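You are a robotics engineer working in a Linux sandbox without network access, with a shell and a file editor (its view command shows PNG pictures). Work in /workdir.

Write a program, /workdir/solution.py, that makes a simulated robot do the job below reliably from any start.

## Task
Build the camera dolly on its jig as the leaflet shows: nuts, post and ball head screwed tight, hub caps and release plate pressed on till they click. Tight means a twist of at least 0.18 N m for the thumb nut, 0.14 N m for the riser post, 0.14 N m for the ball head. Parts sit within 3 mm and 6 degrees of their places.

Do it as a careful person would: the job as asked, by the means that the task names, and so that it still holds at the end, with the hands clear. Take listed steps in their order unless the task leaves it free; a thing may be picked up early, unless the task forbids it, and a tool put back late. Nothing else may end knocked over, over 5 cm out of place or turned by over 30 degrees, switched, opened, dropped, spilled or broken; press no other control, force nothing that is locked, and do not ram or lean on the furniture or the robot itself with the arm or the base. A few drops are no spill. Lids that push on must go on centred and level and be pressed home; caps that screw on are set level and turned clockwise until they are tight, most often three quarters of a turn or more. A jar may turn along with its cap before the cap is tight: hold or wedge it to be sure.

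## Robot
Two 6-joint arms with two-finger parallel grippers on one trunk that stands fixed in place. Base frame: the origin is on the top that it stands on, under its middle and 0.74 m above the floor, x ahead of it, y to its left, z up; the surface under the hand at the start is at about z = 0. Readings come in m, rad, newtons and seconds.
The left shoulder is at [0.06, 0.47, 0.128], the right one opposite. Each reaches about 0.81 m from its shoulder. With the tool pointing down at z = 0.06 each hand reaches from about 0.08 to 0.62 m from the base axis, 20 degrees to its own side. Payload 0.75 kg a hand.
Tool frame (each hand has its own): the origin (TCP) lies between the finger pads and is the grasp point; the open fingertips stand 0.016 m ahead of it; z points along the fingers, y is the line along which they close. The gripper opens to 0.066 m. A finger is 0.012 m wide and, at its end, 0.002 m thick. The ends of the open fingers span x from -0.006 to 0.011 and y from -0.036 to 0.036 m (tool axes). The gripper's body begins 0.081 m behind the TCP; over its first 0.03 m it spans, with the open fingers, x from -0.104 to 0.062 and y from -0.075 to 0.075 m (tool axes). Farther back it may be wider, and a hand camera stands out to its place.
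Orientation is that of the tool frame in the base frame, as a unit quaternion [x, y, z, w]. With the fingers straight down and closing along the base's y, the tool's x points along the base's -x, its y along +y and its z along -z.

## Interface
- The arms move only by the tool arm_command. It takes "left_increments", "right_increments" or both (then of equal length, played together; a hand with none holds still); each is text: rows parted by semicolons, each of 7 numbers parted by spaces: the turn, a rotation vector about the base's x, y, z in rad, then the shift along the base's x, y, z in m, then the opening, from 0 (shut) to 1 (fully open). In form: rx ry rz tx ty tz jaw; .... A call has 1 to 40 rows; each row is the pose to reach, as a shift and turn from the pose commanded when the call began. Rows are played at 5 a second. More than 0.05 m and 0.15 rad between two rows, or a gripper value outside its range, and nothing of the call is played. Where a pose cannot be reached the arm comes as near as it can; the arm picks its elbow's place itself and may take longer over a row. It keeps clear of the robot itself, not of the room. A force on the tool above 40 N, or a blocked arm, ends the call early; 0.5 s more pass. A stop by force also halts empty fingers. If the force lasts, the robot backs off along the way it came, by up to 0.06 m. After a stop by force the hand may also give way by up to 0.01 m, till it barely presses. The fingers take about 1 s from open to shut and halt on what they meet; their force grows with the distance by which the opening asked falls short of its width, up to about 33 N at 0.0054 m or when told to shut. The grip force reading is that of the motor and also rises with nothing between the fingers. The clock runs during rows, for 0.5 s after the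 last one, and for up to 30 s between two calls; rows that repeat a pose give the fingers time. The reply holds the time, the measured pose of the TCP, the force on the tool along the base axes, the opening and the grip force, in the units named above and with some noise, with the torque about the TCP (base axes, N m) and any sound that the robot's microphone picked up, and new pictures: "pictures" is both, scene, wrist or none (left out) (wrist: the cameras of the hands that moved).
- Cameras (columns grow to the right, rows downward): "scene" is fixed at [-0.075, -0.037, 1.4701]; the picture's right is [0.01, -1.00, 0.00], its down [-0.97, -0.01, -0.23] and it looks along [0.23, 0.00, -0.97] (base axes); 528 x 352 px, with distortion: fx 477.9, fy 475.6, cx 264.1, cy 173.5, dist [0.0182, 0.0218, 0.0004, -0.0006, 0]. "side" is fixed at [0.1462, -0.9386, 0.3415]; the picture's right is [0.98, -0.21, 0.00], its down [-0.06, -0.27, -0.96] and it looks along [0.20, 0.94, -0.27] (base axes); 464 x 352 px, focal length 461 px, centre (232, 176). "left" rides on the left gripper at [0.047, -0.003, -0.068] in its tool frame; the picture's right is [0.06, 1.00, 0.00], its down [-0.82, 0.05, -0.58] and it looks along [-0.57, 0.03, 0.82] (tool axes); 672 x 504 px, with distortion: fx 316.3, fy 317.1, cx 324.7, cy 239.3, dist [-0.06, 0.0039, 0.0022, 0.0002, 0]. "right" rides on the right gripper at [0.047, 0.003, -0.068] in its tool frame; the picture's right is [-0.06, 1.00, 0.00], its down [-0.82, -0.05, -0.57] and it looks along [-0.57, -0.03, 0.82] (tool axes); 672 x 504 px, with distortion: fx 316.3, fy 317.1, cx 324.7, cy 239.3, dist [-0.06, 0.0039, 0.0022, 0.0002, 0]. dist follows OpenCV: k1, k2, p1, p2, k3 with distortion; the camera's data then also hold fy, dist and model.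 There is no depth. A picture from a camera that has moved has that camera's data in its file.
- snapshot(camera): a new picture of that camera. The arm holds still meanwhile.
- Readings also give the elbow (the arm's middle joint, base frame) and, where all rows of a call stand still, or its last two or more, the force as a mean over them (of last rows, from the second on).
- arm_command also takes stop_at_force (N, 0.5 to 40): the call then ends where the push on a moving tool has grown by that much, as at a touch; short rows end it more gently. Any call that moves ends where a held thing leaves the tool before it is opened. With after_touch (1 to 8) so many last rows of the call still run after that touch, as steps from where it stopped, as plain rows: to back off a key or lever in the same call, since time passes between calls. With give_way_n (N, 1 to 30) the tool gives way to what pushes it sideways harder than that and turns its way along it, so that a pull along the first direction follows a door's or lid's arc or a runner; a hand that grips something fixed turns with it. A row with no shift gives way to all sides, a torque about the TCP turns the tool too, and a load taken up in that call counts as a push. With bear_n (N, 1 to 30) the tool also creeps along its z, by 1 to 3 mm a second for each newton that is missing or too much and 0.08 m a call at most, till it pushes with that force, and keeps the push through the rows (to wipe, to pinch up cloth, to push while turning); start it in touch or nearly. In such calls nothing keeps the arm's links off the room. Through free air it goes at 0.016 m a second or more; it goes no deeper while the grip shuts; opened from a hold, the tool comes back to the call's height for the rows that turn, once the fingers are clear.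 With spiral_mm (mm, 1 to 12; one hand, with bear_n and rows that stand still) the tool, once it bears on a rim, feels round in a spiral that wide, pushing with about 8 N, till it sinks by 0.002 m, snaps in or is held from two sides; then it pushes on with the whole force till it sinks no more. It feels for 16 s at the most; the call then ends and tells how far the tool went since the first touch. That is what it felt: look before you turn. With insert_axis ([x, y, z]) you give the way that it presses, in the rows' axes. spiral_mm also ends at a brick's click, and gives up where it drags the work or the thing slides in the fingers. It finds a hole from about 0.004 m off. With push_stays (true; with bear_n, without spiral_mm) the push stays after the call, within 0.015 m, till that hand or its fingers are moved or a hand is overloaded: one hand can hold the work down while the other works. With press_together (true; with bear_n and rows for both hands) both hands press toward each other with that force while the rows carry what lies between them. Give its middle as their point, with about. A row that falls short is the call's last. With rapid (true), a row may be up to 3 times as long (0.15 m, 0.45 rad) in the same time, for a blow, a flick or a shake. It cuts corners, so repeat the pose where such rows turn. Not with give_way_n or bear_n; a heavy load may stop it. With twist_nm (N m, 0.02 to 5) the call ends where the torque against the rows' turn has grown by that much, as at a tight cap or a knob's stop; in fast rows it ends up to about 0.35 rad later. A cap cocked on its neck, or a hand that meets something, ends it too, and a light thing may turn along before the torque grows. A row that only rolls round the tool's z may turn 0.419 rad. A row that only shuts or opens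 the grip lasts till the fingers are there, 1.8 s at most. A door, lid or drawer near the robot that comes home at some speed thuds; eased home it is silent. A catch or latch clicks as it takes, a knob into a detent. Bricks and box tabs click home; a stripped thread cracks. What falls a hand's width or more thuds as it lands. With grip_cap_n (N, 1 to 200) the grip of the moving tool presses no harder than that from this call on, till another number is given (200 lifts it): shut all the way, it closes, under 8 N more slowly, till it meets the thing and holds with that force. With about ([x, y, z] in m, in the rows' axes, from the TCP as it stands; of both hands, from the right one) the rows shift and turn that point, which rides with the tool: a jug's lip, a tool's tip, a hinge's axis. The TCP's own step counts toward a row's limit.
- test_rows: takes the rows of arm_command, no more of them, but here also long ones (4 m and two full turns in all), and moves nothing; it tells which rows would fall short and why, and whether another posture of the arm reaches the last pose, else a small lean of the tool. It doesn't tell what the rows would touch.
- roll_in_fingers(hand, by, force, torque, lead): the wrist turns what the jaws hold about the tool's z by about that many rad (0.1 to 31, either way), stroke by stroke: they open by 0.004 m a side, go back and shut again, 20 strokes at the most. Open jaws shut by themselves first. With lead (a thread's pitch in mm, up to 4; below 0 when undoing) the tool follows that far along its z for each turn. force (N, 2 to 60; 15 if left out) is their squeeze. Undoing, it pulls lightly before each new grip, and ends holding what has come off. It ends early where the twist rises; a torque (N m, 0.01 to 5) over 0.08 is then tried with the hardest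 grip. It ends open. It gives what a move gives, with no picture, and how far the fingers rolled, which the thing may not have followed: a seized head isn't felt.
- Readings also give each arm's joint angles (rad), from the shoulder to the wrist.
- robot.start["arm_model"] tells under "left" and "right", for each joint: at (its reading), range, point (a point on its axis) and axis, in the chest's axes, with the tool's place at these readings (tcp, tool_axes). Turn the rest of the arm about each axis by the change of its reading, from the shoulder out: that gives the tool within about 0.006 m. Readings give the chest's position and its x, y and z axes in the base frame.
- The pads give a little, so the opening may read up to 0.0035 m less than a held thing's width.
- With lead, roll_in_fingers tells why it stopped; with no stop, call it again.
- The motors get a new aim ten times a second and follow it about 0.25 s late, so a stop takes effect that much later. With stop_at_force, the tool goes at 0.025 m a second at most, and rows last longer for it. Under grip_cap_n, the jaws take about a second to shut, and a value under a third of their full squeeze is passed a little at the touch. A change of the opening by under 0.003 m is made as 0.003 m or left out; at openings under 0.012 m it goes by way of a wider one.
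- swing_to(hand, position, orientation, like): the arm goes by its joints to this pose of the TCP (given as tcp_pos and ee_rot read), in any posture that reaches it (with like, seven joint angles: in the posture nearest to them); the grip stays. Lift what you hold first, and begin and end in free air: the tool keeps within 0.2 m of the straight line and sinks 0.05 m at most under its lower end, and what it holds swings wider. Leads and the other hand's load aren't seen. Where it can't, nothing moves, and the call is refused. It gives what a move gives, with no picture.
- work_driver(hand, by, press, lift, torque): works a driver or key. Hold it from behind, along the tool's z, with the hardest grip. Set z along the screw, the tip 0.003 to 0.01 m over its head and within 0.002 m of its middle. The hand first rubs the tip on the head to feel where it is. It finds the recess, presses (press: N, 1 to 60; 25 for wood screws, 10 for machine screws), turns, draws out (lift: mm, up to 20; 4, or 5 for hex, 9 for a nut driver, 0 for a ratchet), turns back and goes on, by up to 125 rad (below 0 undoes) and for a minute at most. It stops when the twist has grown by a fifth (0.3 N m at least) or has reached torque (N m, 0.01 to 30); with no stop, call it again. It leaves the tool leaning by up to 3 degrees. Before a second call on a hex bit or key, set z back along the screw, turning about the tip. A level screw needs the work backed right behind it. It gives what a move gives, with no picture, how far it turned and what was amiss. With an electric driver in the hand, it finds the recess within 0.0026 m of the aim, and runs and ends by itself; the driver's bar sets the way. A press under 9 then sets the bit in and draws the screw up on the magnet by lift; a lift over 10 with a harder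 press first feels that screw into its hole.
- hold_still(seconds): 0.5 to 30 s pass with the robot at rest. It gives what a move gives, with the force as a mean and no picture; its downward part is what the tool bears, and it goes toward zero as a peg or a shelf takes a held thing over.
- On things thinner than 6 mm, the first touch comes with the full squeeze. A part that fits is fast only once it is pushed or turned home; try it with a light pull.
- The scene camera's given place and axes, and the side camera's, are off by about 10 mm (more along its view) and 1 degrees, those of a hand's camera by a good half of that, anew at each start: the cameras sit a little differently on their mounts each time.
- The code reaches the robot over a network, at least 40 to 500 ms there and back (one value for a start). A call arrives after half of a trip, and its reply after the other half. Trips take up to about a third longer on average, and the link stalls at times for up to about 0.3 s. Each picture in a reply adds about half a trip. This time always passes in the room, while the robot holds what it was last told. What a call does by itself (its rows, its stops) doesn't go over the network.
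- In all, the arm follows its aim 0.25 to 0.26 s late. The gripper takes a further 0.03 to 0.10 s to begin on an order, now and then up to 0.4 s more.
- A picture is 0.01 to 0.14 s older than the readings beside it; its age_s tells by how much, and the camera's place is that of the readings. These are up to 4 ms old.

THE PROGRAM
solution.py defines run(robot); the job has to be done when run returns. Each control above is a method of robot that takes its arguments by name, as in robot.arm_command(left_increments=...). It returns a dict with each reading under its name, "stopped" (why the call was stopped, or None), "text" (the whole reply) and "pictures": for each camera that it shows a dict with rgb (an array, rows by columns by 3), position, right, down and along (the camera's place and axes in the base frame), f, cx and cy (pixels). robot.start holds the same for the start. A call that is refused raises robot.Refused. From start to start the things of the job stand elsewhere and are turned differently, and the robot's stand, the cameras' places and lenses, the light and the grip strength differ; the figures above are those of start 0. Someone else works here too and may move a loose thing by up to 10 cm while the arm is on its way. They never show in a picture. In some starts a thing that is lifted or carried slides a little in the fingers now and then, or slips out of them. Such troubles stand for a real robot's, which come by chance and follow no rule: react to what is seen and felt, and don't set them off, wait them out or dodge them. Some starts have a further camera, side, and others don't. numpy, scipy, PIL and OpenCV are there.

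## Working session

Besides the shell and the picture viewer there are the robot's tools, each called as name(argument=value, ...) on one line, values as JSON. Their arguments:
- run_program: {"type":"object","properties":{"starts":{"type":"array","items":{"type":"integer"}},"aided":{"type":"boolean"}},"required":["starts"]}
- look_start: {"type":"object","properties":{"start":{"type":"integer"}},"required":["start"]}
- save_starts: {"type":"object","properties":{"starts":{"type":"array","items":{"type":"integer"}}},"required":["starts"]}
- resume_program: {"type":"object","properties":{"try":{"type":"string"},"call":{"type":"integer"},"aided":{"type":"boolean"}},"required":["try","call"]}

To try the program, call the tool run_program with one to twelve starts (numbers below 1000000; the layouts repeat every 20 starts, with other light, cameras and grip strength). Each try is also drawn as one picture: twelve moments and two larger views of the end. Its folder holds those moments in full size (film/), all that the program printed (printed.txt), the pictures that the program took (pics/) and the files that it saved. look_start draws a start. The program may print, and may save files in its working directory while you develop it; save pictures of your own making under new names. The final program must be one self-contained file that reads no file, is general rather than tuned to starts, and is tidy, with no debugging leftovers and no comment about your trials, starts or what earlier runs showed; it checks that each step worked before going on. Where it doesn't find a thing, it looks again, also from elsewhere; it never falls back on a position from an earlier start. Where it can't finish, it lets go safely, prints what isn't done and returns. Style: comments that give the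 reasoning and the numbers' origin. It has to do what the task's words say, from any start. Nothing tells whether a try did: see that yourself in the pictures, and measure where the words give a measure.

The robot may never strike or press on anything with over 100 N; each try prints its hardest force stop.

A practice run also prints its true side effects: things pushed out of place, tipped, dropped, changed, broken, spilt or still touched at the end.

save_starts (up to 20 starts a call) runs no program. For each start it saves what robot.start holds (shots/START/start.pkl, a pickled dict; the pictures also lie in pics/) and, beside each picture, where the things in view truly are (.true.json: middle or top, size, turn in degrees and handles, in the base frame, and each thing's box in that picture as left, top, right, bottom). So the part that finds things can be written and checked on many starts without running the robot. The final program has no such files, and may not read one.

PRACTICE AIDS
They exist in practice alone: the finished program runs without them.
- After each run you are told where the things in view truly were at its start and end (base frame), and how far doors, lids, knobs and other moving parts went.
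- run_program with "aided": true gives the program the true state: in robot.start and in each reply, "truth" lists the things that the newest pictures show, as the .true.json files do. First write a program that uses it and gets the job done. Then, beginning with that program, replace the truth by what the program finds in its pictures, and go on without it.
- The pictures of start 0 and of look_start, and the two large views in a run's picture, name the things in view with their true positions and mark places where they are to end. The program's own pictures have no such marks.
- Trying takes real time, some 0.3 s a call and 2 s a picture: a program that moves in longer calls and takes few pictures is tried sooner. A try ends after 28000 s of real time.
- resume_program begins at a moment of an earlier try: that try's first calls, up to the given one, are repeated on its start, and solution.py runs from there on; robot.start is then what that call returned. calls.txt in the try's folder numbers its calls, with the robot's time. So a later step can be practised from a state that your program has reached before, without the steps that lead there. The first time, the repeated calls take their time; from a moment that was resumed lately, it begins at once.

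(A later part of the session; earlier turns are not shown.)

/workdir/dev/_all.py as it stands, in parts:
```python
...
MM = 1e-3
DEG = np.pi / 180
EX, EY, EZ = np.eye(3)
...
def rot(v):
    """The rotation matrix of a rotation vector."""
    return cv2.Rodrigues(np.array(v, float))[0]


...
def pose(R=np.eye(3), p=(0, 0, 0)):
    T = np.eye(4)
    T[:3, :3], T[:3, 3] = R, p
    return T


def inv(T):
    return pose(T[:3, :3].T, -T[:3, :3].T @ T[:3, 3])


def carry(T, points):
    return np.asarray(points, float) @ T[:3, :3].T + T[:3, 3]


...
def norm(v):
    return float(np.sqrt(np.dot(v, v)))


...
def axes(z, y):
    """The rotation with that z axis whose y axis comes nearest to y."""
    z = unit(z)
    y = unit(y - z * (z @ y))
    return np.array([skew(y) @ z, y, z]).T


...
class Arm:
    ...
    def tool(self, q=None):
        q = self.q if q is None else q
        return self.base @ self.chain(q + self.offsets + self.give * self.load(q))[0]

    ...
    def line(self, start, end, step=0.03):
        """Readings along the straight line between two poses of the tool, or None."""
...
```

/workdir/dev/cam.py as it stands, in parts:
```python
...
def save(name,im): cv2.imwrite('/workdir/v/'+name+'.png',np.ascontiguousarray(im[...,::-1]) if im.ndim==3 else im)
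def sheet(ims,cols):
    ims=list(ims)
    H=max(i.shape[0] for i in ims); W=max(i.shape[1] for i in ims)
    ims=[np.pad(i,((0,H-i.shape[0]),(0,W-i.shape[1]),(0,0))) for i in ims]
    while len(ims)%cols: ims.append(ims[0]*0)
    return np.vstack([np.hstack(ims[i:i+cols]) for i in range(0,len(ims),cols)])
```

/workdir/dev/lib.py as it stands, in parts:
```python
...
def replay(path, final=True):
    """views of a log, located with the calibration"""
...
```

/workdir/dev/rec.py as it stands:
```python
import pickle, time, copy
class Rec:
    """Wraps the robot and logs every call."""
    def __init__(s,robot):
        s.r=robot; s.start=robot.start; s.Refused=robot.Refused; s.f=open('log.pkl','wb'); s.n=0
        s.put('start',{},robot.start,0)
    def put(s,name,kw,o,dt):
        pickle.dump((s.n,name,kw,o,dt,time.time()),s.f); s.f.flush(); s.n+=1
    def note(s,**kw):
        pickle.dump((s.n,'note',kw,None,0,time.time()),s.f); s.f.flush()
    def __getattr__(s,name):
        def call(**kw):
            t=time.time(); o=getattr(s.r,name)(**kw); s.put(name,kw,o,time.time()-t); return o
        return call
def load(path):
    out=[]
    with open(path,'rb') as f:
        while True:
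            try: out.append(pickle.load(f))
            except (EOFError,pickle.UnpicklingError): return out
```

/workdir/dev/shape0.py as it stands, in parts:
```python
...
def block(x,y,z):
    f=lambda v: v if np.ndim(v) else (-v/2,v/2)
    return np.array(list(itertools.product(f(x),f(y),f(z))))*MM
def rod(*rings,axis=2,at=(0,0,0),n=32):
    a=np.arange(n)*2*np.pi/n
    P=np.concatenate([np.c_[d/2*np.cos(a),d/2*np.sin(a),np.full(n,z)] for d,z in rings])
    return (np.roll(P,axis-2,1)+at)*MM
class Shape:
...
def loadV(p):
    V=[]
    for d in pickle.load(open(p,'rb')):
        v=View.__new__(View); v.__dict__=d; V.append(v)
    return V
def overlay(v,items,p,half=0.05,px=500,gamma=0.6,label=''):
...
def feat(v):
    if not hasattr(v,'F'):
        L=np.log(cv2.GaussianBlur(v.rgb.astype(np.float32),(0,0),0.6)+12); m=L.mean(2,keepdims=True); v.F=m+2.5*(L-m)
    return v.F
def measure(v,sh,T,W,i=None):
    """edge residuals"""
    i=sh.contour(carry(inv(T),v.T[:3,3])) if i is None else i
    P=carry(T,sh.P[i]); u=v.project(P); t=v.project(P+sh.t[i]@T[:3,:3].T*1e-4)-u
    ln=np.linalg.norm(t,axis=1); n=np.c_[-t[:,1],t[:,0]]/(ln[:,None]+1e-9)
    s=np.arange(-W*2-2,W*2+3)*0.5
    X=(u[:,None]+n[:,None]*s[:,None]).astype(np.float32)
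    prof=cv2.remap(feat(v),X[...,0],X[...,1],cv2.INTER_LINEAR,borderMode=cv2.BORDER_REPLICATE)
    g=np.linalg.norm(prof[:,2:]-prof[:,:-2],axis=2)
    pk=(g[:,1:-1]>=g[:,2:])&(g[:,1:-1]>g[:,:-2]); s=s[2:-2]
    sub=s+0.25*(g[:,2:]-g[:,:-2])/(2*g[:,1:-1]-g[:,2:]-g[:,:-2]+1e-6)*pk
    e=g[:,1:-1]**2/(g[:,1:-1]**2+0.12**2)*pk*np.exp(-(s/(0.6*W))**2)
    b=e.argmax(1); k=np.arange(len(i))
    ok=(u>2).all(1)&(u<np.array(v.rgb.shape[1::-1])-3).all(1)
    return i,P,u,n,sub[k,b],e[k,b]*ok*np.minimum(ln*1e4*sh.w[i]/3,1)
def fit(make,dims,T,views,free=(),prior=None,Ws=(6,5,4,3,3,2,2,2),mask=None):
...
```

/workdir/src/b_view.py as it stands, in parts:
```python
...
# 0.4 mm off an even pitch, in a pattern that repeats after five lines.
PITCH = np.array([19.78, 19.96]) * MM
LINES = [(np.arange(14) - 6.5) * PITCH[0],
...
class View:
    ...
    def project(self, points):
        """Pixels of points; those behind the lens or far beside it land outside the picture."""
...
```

View /workdir/v/a.png

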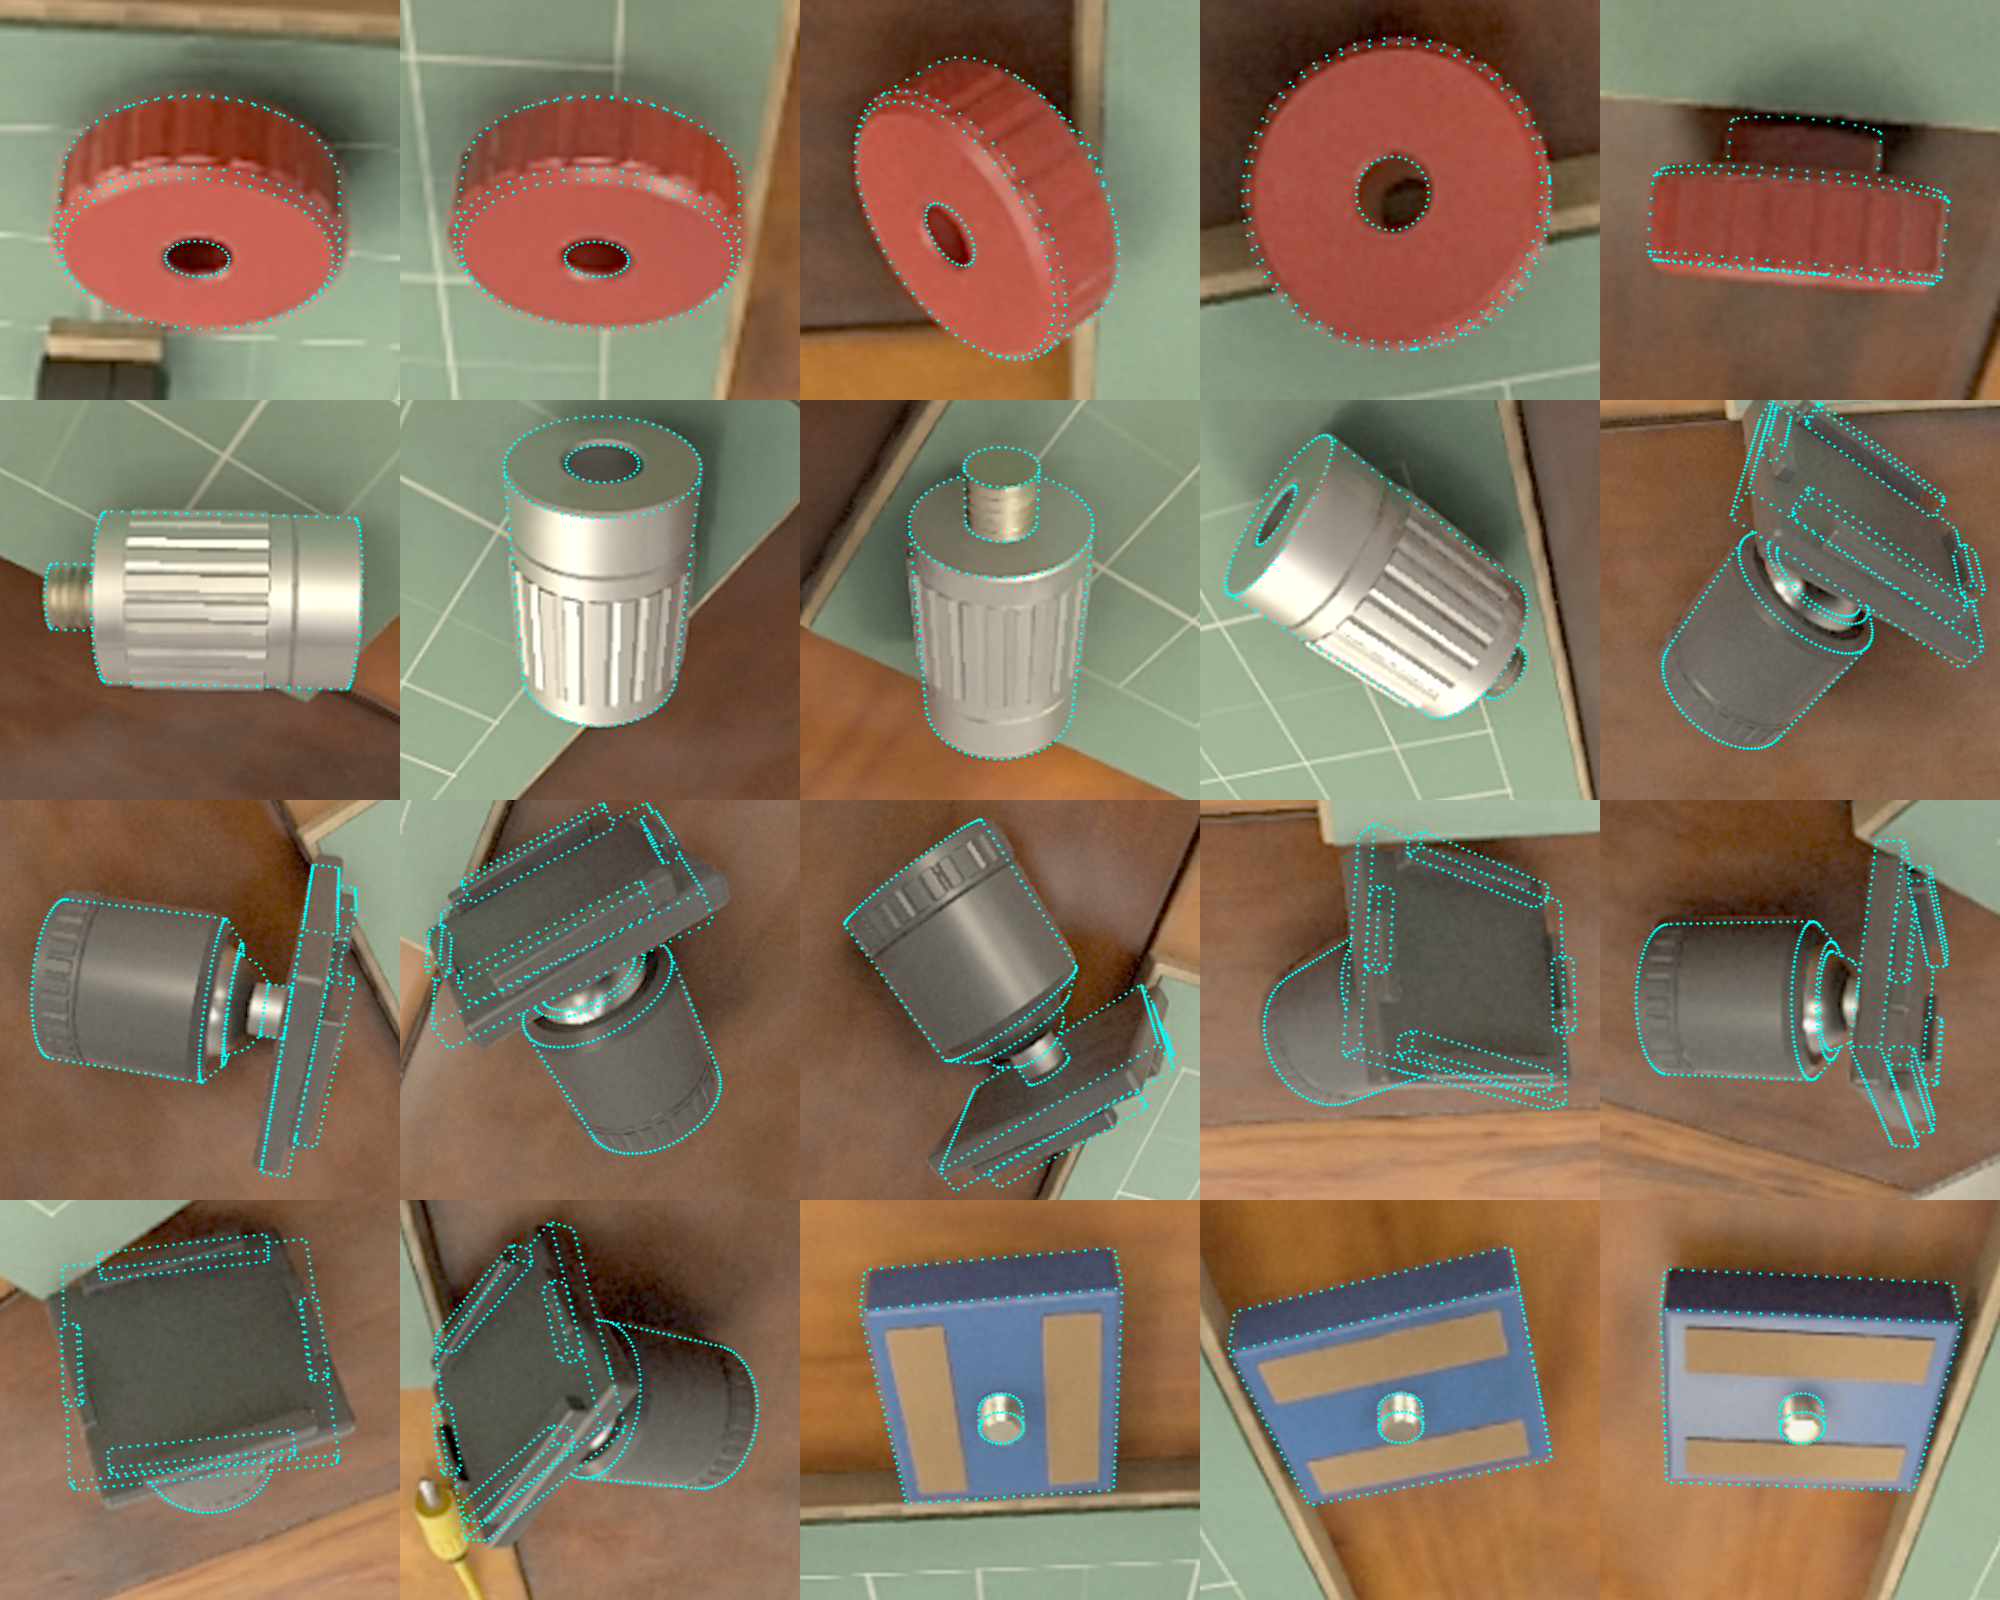

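```bash
cd /workdir/dev && cat > m2.py <<'EOF'
from shape0 import *
V=loadV('V6.pkl'); org=np.array([0.315,0.025,0])
ims=[]
def head(D=33,L=33,d=25,L2=36.5,A=48,B=44,z0=48,z1=53,H=57,n=10,ra=32,rb=16,H2=56,i1=4,i2=3):
    return Shape(rod((D,0),(D,L),(d,L2)),rod((d-3,L2),(17,L2+4),(n,L2+6.5)),rod((n,L2+6),(n,z0)),block(A,B,(z0,z1)),
      block(ra,(B/2-i1,B/2-.5),(z1,H)),block(ra,(-B/2+.5,i1-B/2),(z1,H)),block((A/2-i2,A/2),rb,(z1,H2)),block((-A/2,i2-A/2),rb,(z1,H2)))
T0=pose(axes([-0.78,0.6,0.2],np.cross([-0.78,0.6,0.2],[-.6,-.8,.04])),np.array([201.36,-405.95,17.76])*MM)
sc=[(sum(measure(V[i],head(),T0@pose(rot(EZ*a*DEG)),3)[-1].mean() for i in range(20,28)),a) for a in range(-20,160,4)]; print(sorted(sc)[-4:])
d0=dict(D=33,L=33,d=25,L2=36.5,A=48,B=44,z0=48,z1=53,H=57,n=10,ra=32,rb=16,H2=56,i1=4,i2=3)
d,T=fit(head,d0,T0@pose(rot(EZ*max(sc)[1]*DEG)),V[20:28],tuple(d0),Ws=(5,4,4,3,3,3,2,2,2,2))
ims+=[overlay(V[i],[(head(**d),T)],T[:3,3]+T[:3,2]*.03,.042,500,.5) for i in (21,22,26,27)]
def axle(A=64,B=22,H=16,p=8,L=117,b=7,pz=8): return Shape(block(A,B,(0,H)),rod((p,A/2),(p,L/2),axis=0,at=(0,0,pz)),rod((p,-A/2),(p,-L/2),axis=0,at=(0,0,pz)),marks=[(rod((b,H)),EZ)])
d0=dict(A=60,B=22,H=16,p=8,L=117,b=7,pz=8)
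d,T=fit(axle,d0,pose(rot(EZ*(-132+90)*DEG),[0.433,-0.2,0.011]-org),[V[i] for i in (34,35,14,15)],tuple(d0),Ws=(7,6,5,4,4,3,3,3,2,2,2,2),prior=[.01,.01,1e-5,1e-3,1e-3,.1])
ims+=[overlay(V[i],[(axle(**d),T)],T[:3,3]+T[:3,2]*.008,.07,500) for i in (34,35)]
def wheel(D=52,W=22,d=44,w=14,hub=21,b=8): return Shape(rod((d,-W/2),(D,-w/2),(D,w/2),(d,W/2)),marks=[(rod((k,s*W/2)),s*EZ) for k in (hub,b) for s in (1,-1)])
d0=dict(D=52,W=22,d=44,w=14,hub=21,b=8)
d,T=fit(wheel,d0,pose(rot(EX*90*DEG),[0.005,-0.22,0.037]),[V[i] for i in (14,15,17,18)],tuple(d0),Ws=(5,4,4,3,3,3,2,2,2,2))
ims+=[overlay(V[i],[(wheel(**d),T)],T[:3,3],.04,500) for i in (14,15)]
def cap(D=16,W=16,d=14,w=14,b=8): return Shape(rod((d,-W/2),(D,-w/2),(D,W/2)),marks=[(rod((b,W/2)),EZ)])
d0=dict(D=16,W=16,d=14,w=14,b=8)
d,T=fit(cap,d0,pose(rot(-EX*90*DEG),[-0.08,-0.22,0.019]),[V[i] for i in (14,17,18,19)],tuple(d0),Ws=(4,3,3,3,2,2,2,2))
ims+=[overlay(V[i],[(cap(**d),T)],T[:3,3],.02,500,.45) for i in (14,17,18,19)]
def deck(A=170,B=64,z0=33,z1=39,z2=41,s=68,c0=56,c1=80,sd=6,sh=69,cd=9.5,ch=49,zl=42,ja=60,jy=38,jz=37,jy0=32.5,ex=91,ey=17,ez=37,by=22):
    return Shape(block(A,B,(z0,z1)),block(2*c0,B,(z1,z2)),block((c1,A/2),B,(z1,zl)),block((-A/2,-c1),B,(z1,zl)),rod((sd,z1),(sd,sh),at=(s,0,0)),rod((sd,z1),(sd,sh),at=(-s,0,0)),rod((cd,z2),(cd,ch)),
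       block(ja,(jy0,jy),(11,jz)),block(ja,(-jy,-jy0),(11,jz)),block(2*ex,2*by,(11,z0)),block((A/2+.5,ex),2*ey,(z0,ez)),block((-ex,-A/2-.5),2*ey,(z0,ez)))
import inspect
d0={k:p.default for k,p in inspect.signature(deck).parameters.items()}
def mask(v,u,P):
    g=cv2.GaussianBlur(v.rgb,(0,0),2); return 1.0*(u[:,1]<150+np.maximum(0,110-np.abs(u[:,0]-325))*4)
d,T=fit(deck,d0,np.eye(4),V[4:14],tuple(d0),Ws=(4,4,3,3,3,2,2,2,2),mask=mask,prior=[.01,.01,1e-5,1e-3,1e-3,.1])
ims+=[overlay(V[i],[(deck(**d),T)],p,.045,500,.5) for i,p in ((13,[-.06,0,.04]),(12,[-.06,0,.04]),(7,[-.06,0,.04]),(10,[0,0,.04]))]
save('a',sheet(ims,4))
EOF
python m2.py
```

```text
[(np.float64(2.852057132530558), 20), (np.float64(3.0766733080245667), 8), (np.float64(3.14201613778546), 16), (np.float64(3.39025151396002), 12)]
{'D': 34.42, 'L': 33.0, 'd': 24.44, 'L2': 36.37, 'A': 46.73, 'B': 43.58, 'z0': 46.81, 'z1': 52.65, 'H': 56.78, 'n': 10.19, 'ra': 31.86, 'rb': 15.09, 'H2': 55.31, 'i1': 3.79, 'i2': 2.51} at [ 200.51 -406.45   17.04] z [-0.76  0.61  0.21] x [-0.56 -0.79  0.26] res [0.38 0.37 0.40 0.41 0.42 0.37 0.41 0.37]
{'A': 60.63, 'B': 21.82, 'H': 15.83, 'p': 8.44, 'L': 117.41, 'b': 6.55, 'pz': 8.47} at [ 118.23 -225.52   11.00] z [-0.00  0.00  1.00] x [ 0.74 -0.67  0.00] res [0.45 0.48 0.50 0.42]
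{'D': 52.1, 'W': 22.2, 'd': 46.1, 'w': 16.0, 'hub': 22.03, 'b': 8.15} at [   4.99 -220.50   36.83] z [-0.00 -1.00  0.00] x [ 1.00 -0.00 -0.03] res [0.35 0.36 0.35 0.36]
{'D': 16.74, 'W': 15.74, 'd': 12.71, 'w': 11.8, 'b': 8.11} at [ -80.27 -220.57   18.96] z [-0.01  1.00 -0.00] x [ 1.00  0.00 -0.05] res [0.36 0.40 0.27 0.30]
{'A': 171.56, 'B': 64.65, 'z0': 34.08, 'z1': 40.7, 'z2': 42.01, 's': 68.17, 'c0': 56.01, 'c1': 80.63, 'sd': 6.23, 'sh': 68.18, 'cd': 9.79, 'ch': 48.48, 'zl': 41.89, 'ja': 62.92, 'jy': 39.01, 'jz': 36.7, 'jy0': 32.99, 'ex': 92.28, 'ey': 16.67, 'ez': 36.9, 'by': 23.0} at [0.02 0.39 0.00] z [ 0.00 -0.00  1.00] x [ 1.00  0.00 -0.00] res [0.49 0.41 0.36 0.37 0.44 0.40 0.40 0.42 0.44 0.44]
```

View /workdir/v/a.png

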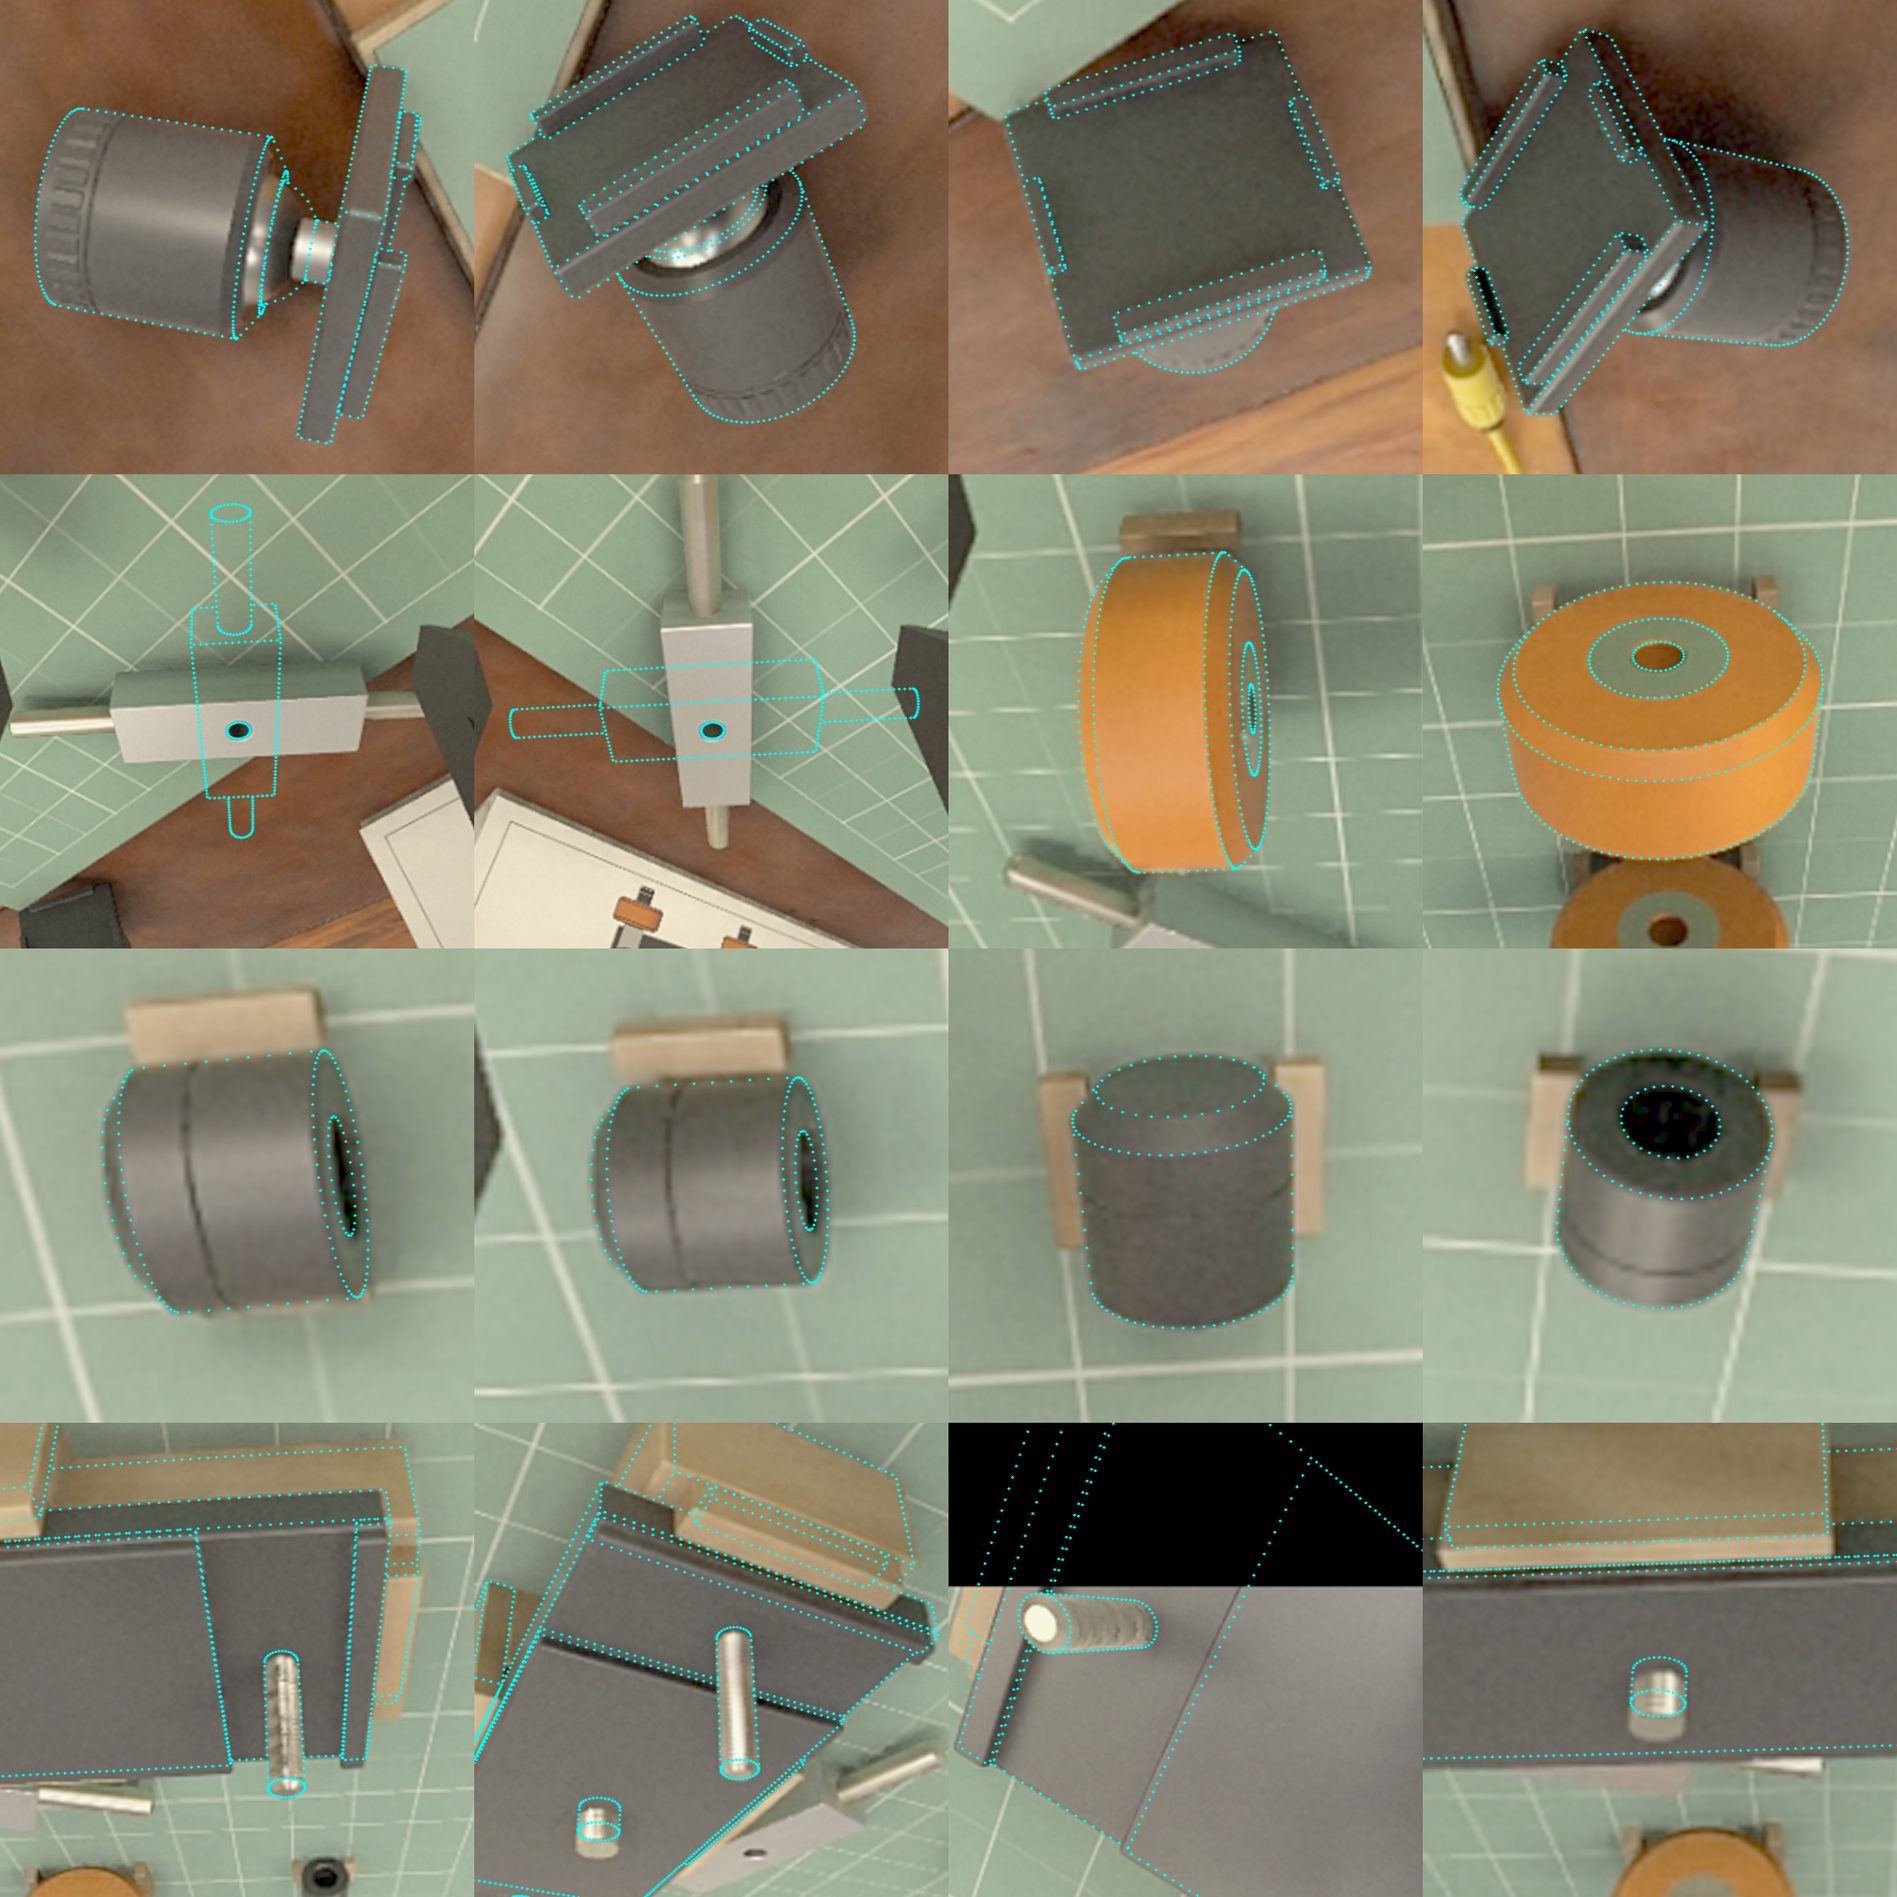

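```bash
cd /workdir/dev && sed -i 's/PITCH = np.array(\[19.78, 19.96\])/PITCH = np.array([19.73, 19.91])/' ../src/b_view.py && python - <<'EOF'
from lib import *
arms,V=replay('/workdir/runs/006_start0/log.pkl')
print(np.sqrt(np.mean([v.miss**2 for v in V],0))*1e3)
for a in arms.values(): print(a.calibration*1e3)
for v in V: v.cam=v.arm.camera; v.tools={h:arms[h].tool(q) for h,q in v.qs.items()}; v.arm=v.arm.name
pickle.dump([v.__dict__ for v in V],open('/workdir/dev/V6.pkl','wb'))
EOF
python - <<'EOF'
s=open('shape0.py').read()
s=s.replace("L=np.log(cv2.GaussianBlur(v.rgb.astype(np.float32),(0,0),0.6)+12); m=L.mean(2,keepdims=True); v.F=m+2.5*(L-m)","L=cv2.GaussianBlur(v.rgb.astype(np.float32),(0,0),0.6)+12; m=L.mean(2,keepdims=True); v.F=m+2.0*(L-m)")
s=s.replace("g=np.linalg.norm(prof[:,2:]-prof[:,:-2],axis=2)","g=np.linalg.norm(prof[:,2:]-prof[:,:-2],axis=2)/prof.mean((1,2))[:,None]")
open('shape0.py','w').write(s)
EOF
cat > m3.py <<'EOF'
from shape0 import *
import inspect
V=loadV('V6.pkl'); org=np.array([0.315,0.025,0])
ims=[]; D0=lambda f:{k:p.default for k,p in inspect.signature(f).parameters.items()}
def axle(A=64,B=22,H=16,p=8,L=117,b=6.6,pz=8): return Shape(block(A,B,(0,H)),rod((p,A/2),(p,L/2),axis=0,at=(0,0,pz)),rod((p,-A/2),(p,-L/2),axis=0,at=(0,0,pz)),marks=[(rod((b,H)),EZ)])
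d0=D0(axle)
d,T=fit(axle,d0,pose(rot(EZ*(-132)*DEG),[0.433,-0.2,0.011]-org),[V[i] for i in (34,35,14,15)],tuple(d0),Ws=(7,6,5,4,4,3,3,3,2,2,2,2),prior=[.01,.01,1e-5,1e-3,1e-3,.1])
ims+=[overlay(V[i],[(axle(**d),T)],T[:3,3]+T[:3,2]*.008,.07,500) for i in (34,35)]
def deck(A=170,B=64,z0=33,z1=41,z2=44,s=68,c0=56.3,c1=79.7,sd=6,sh=69,cd=9.5,ch=52,zl=44,ja=62,jy=38.5,jz=39,jy0=32.5,ex=91.5,ey=18,ez=39,by=23):
    return Shape(block(A,B,(z0,z1)),block(2*c0,B,(z1,z2)),block((c1,A/2),B,(z1,zl)),block((-A/2,-c1),B,(z1,zl)),rod((sd,z1),(sd,sh-1),(sd-2,sh),at=(s,0,0)),rod((sd,z1),(sd,sh-1),(sd-2,sh),at=(-s,0,0)),rod((cd,z2),(cd,ch)),
       block(ja,(jy0,jy),(11,jz)),block(ja,(-jy,-jy0),(11,jz)),block(2*ex,2*by,(11,z0)),block((A/2+.5,ex),2*ey,(z0,ez)),block((-ex,-A/2-.5),2*ey,(z0,ez)))
d0=D0(deck)
def mask(v,u,P): return 1.0*(u[:,1]<150+np.maximum(0,110-np.abs(u[:,0]-325))*4)
d,T=fit(deck,d0,np.eye(4),V[4:14],tuple(d0),Ws=(3,3,3,2,2,2,2),mask=mask,prior=[.01,.01,1e-5,1e-3,1e-3,.1])
ims+=[overlay(V[i],[(deck(**d),T)],p,.045,500,.5) for i,p in ((13,[-.06,0,.04]),(12,[-.06,0,.04]),(10,[0,0,.04]),(4,[0,0,.04]))]
def nut(D=27.4,c=15,h=5,H=14,b=6.2,ch=0.9): return Shape(rod((D-2*ch,h),(D,h+ch),(D,H-ch),(D-2*ch,H)),rod((c,0),(c,h)),marks=[(rod((b,H)),EZ)])
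R=rot(EX*48*DEG); d,T=fit(nut,D0(nut),pose(R,[0.291,-0.383,0.012]-org-R[:,2]*.007),V[28:31],('D','b','h','c','H'),Ws=(5,4,3,3,2,2,2))
def head(D=34,L=33,d=26,L2=36,A=46.7,B=43.6,z0=47,z1=53,H=57,n=10,ra=32,rb=15,H2=55.3,i1=4,i2=2.5):
    return Shape(rod((D,0),(D,L),(d,L2)),rod((d-3,L2),(17,L2+4),(n,L2+6.5)),rod((n,L2+6),(n,z0)),block(A,B,(z0,z1)),
      block(ra,(B/2-i1,B/2-.5),(z1,H)),block(ra,(-B/2+.5,i1-B/2),(z1,H)),block((A/2-i2,A/2),rb,(z1,H2)),block((-A/2,i2-A/2),rb,(z1,H2)))
z=np.array([-0.76,0.61,0.21]); d,T=fit(head,D0(head),pose(axes(z,np.cross(z,[-.56,-.79,.26])),np.array([200.1,-405.4,17.04])*MM),V[20:28],tuple(D0(head)),Ws=(4,3,3,3,2,2,2,2))
ims+=[overlay(V[i],[(head(**d),T)],T[:3,3]+T[:3,2]*.052,.032,500,.4) for i in (26,27)]
save('a',sheet(ims,4))
# gripper: orthographic maps on the tool's planes
out=[]
for i,pl in ((45,'xz'),(47,'yz'),(49,'yz')):
    v=V[i]; T=v.tools['right']; A,Z=np.meshgrid(np.arange(-130,110,.4),np.arange(-190,30,.4))
    off=v.widths['right']/2*1e3*np.sign(carry(inv(T),v.T[:3,3])[1]) if pl=='xz' else 0
    P=np.stack([A,A*0+off,Z] if pl=='xz' else [A*0,A,Z],-1)*MM
    u=v.project(carry(T,P)).astype(np.float32); im=(255*(cv2.remap(v.rgb,u[...,0],u[...,1],cv2.INTER_CUBIC)/255.)**.5).astype(np.uint8)
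    for a in range(-120,110,20): cv2.line(im,(int((a+130)/.4),0),(int((a+130)/.4),550),(255,0,0) if a==0 else (0,160,255),1); cv2.putText(im,str(a),(int((a+130)/.4),545),0,.4,(255,255,0))
    for z in range(-180,30,20): cv2.line(im,(0,int((z+190)/.4)),(600,int((z+190)/.4)),(255,0,0) if z==0 else (0,160,255),1); cv2.putText(im,str(z),(0,int((z+190)/.4)),0,.4,(255,255,0))
    out.append(im); print(i,v.widths,carry(inv(T),v.T[:3,3]))
save('b',np.hstack(out))
EOF
python m3.py
```

```text
[0.13 0.14 0.16 0.59 0.61 0.75]
[   1.17   -0.83    0.26  -68.26   -3.33   35.40    0.00   -0.35    0.45    1.18    0.16   -0.00   -6.45   -0.49    2.27    8.78   -0.06   -1.00 -324.68  -26.34   -0.39    3.08    1.85  -20.17]
[  -0.05    2.75    2.24   37.17   -4.64   43.29    0.00    0.07   -0.86    0.29   -0.05   -0.05   -7.98    0.90    1.90    4.21   -2.40    1.19 -310.36  -25.63   -0.08    1.27   -3.99  -11.65]
{'A': 69.89, 'B': 21.89, 'H': 15.75, 'p': 7.93, 'L': 117.35, 'b': 7.08, 'pz': 8.18} at [ 118.04 -224.96   11.00] z [-0.00  0.00  1.00] x [-0.67 -0.74  0.00] res [0.26 0.23 0.32 0.29]
{'A': 169.86, 'B': 64.02, 'z0': 33.62, 'z1': 41.53, 'z2': 44.45, 's': 67.96, 'c0': 55.98, 'c1': 80.13, 'sd': 6.03, 'sh': 69.06, 'cd': 9.51, 'ch': 53.06, 'zl': 44.5, 'ja': 63.68, 'jy': 38.52, 'jz': 40.63, 'jy0': 32.91, 'ex': 91.93, 'ey': 19.87, 'ez': 40.52, 'by': 24.47} at [-0.04  0.22  0.00] z [0.00 0.00 1.00] x [ 1.00  0.00 -0.00] res [0.30 0.27 0.28 0.29 0.34 0.35 0.30 0.31 0.36 0.32]
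{'D': 28.32, 'c': 15.17, 'h': 4.01, 'H': 13.86, 'b': 6.95, 'ch': 0.9} at [ -24.12 -403.09    7.78] z [ 0.01 -0.74  0.67] x [ 1.00 -0.03 -0.04] res [0.35 0.43 0.34]
{'D': 34.24, 'L': 32.85, 'd': 26.0, 'L2': 35.93, 'A': 46.71, 'B': 43.3, 'z0': 46.71, 'z1': 52.44, 'H': 56.52, 'n': 10.03, 'ra': 31.79, 'rb': 15.25, 'H2': 55.32, 'i1': 3.74, 'i2': 2.58} at [ 199.93 -405.38   16.93] z [-0.76  0.61  0.21] x [-0.56 -0.79  0.26] res [0.38 0.36 0.39 0.38 0.42 0.37 0.42 0.34]
45 {'left': 0.066, 'right': 0.066} [ 0.00  0.26 -0.09]
47 {'left': 0.066, 'right': 0.066} [-0.26  0.00 -0.09]
49 {'left': 0.066, 'right': 0.0246} [-0.26 -0.00 -0.09]
```

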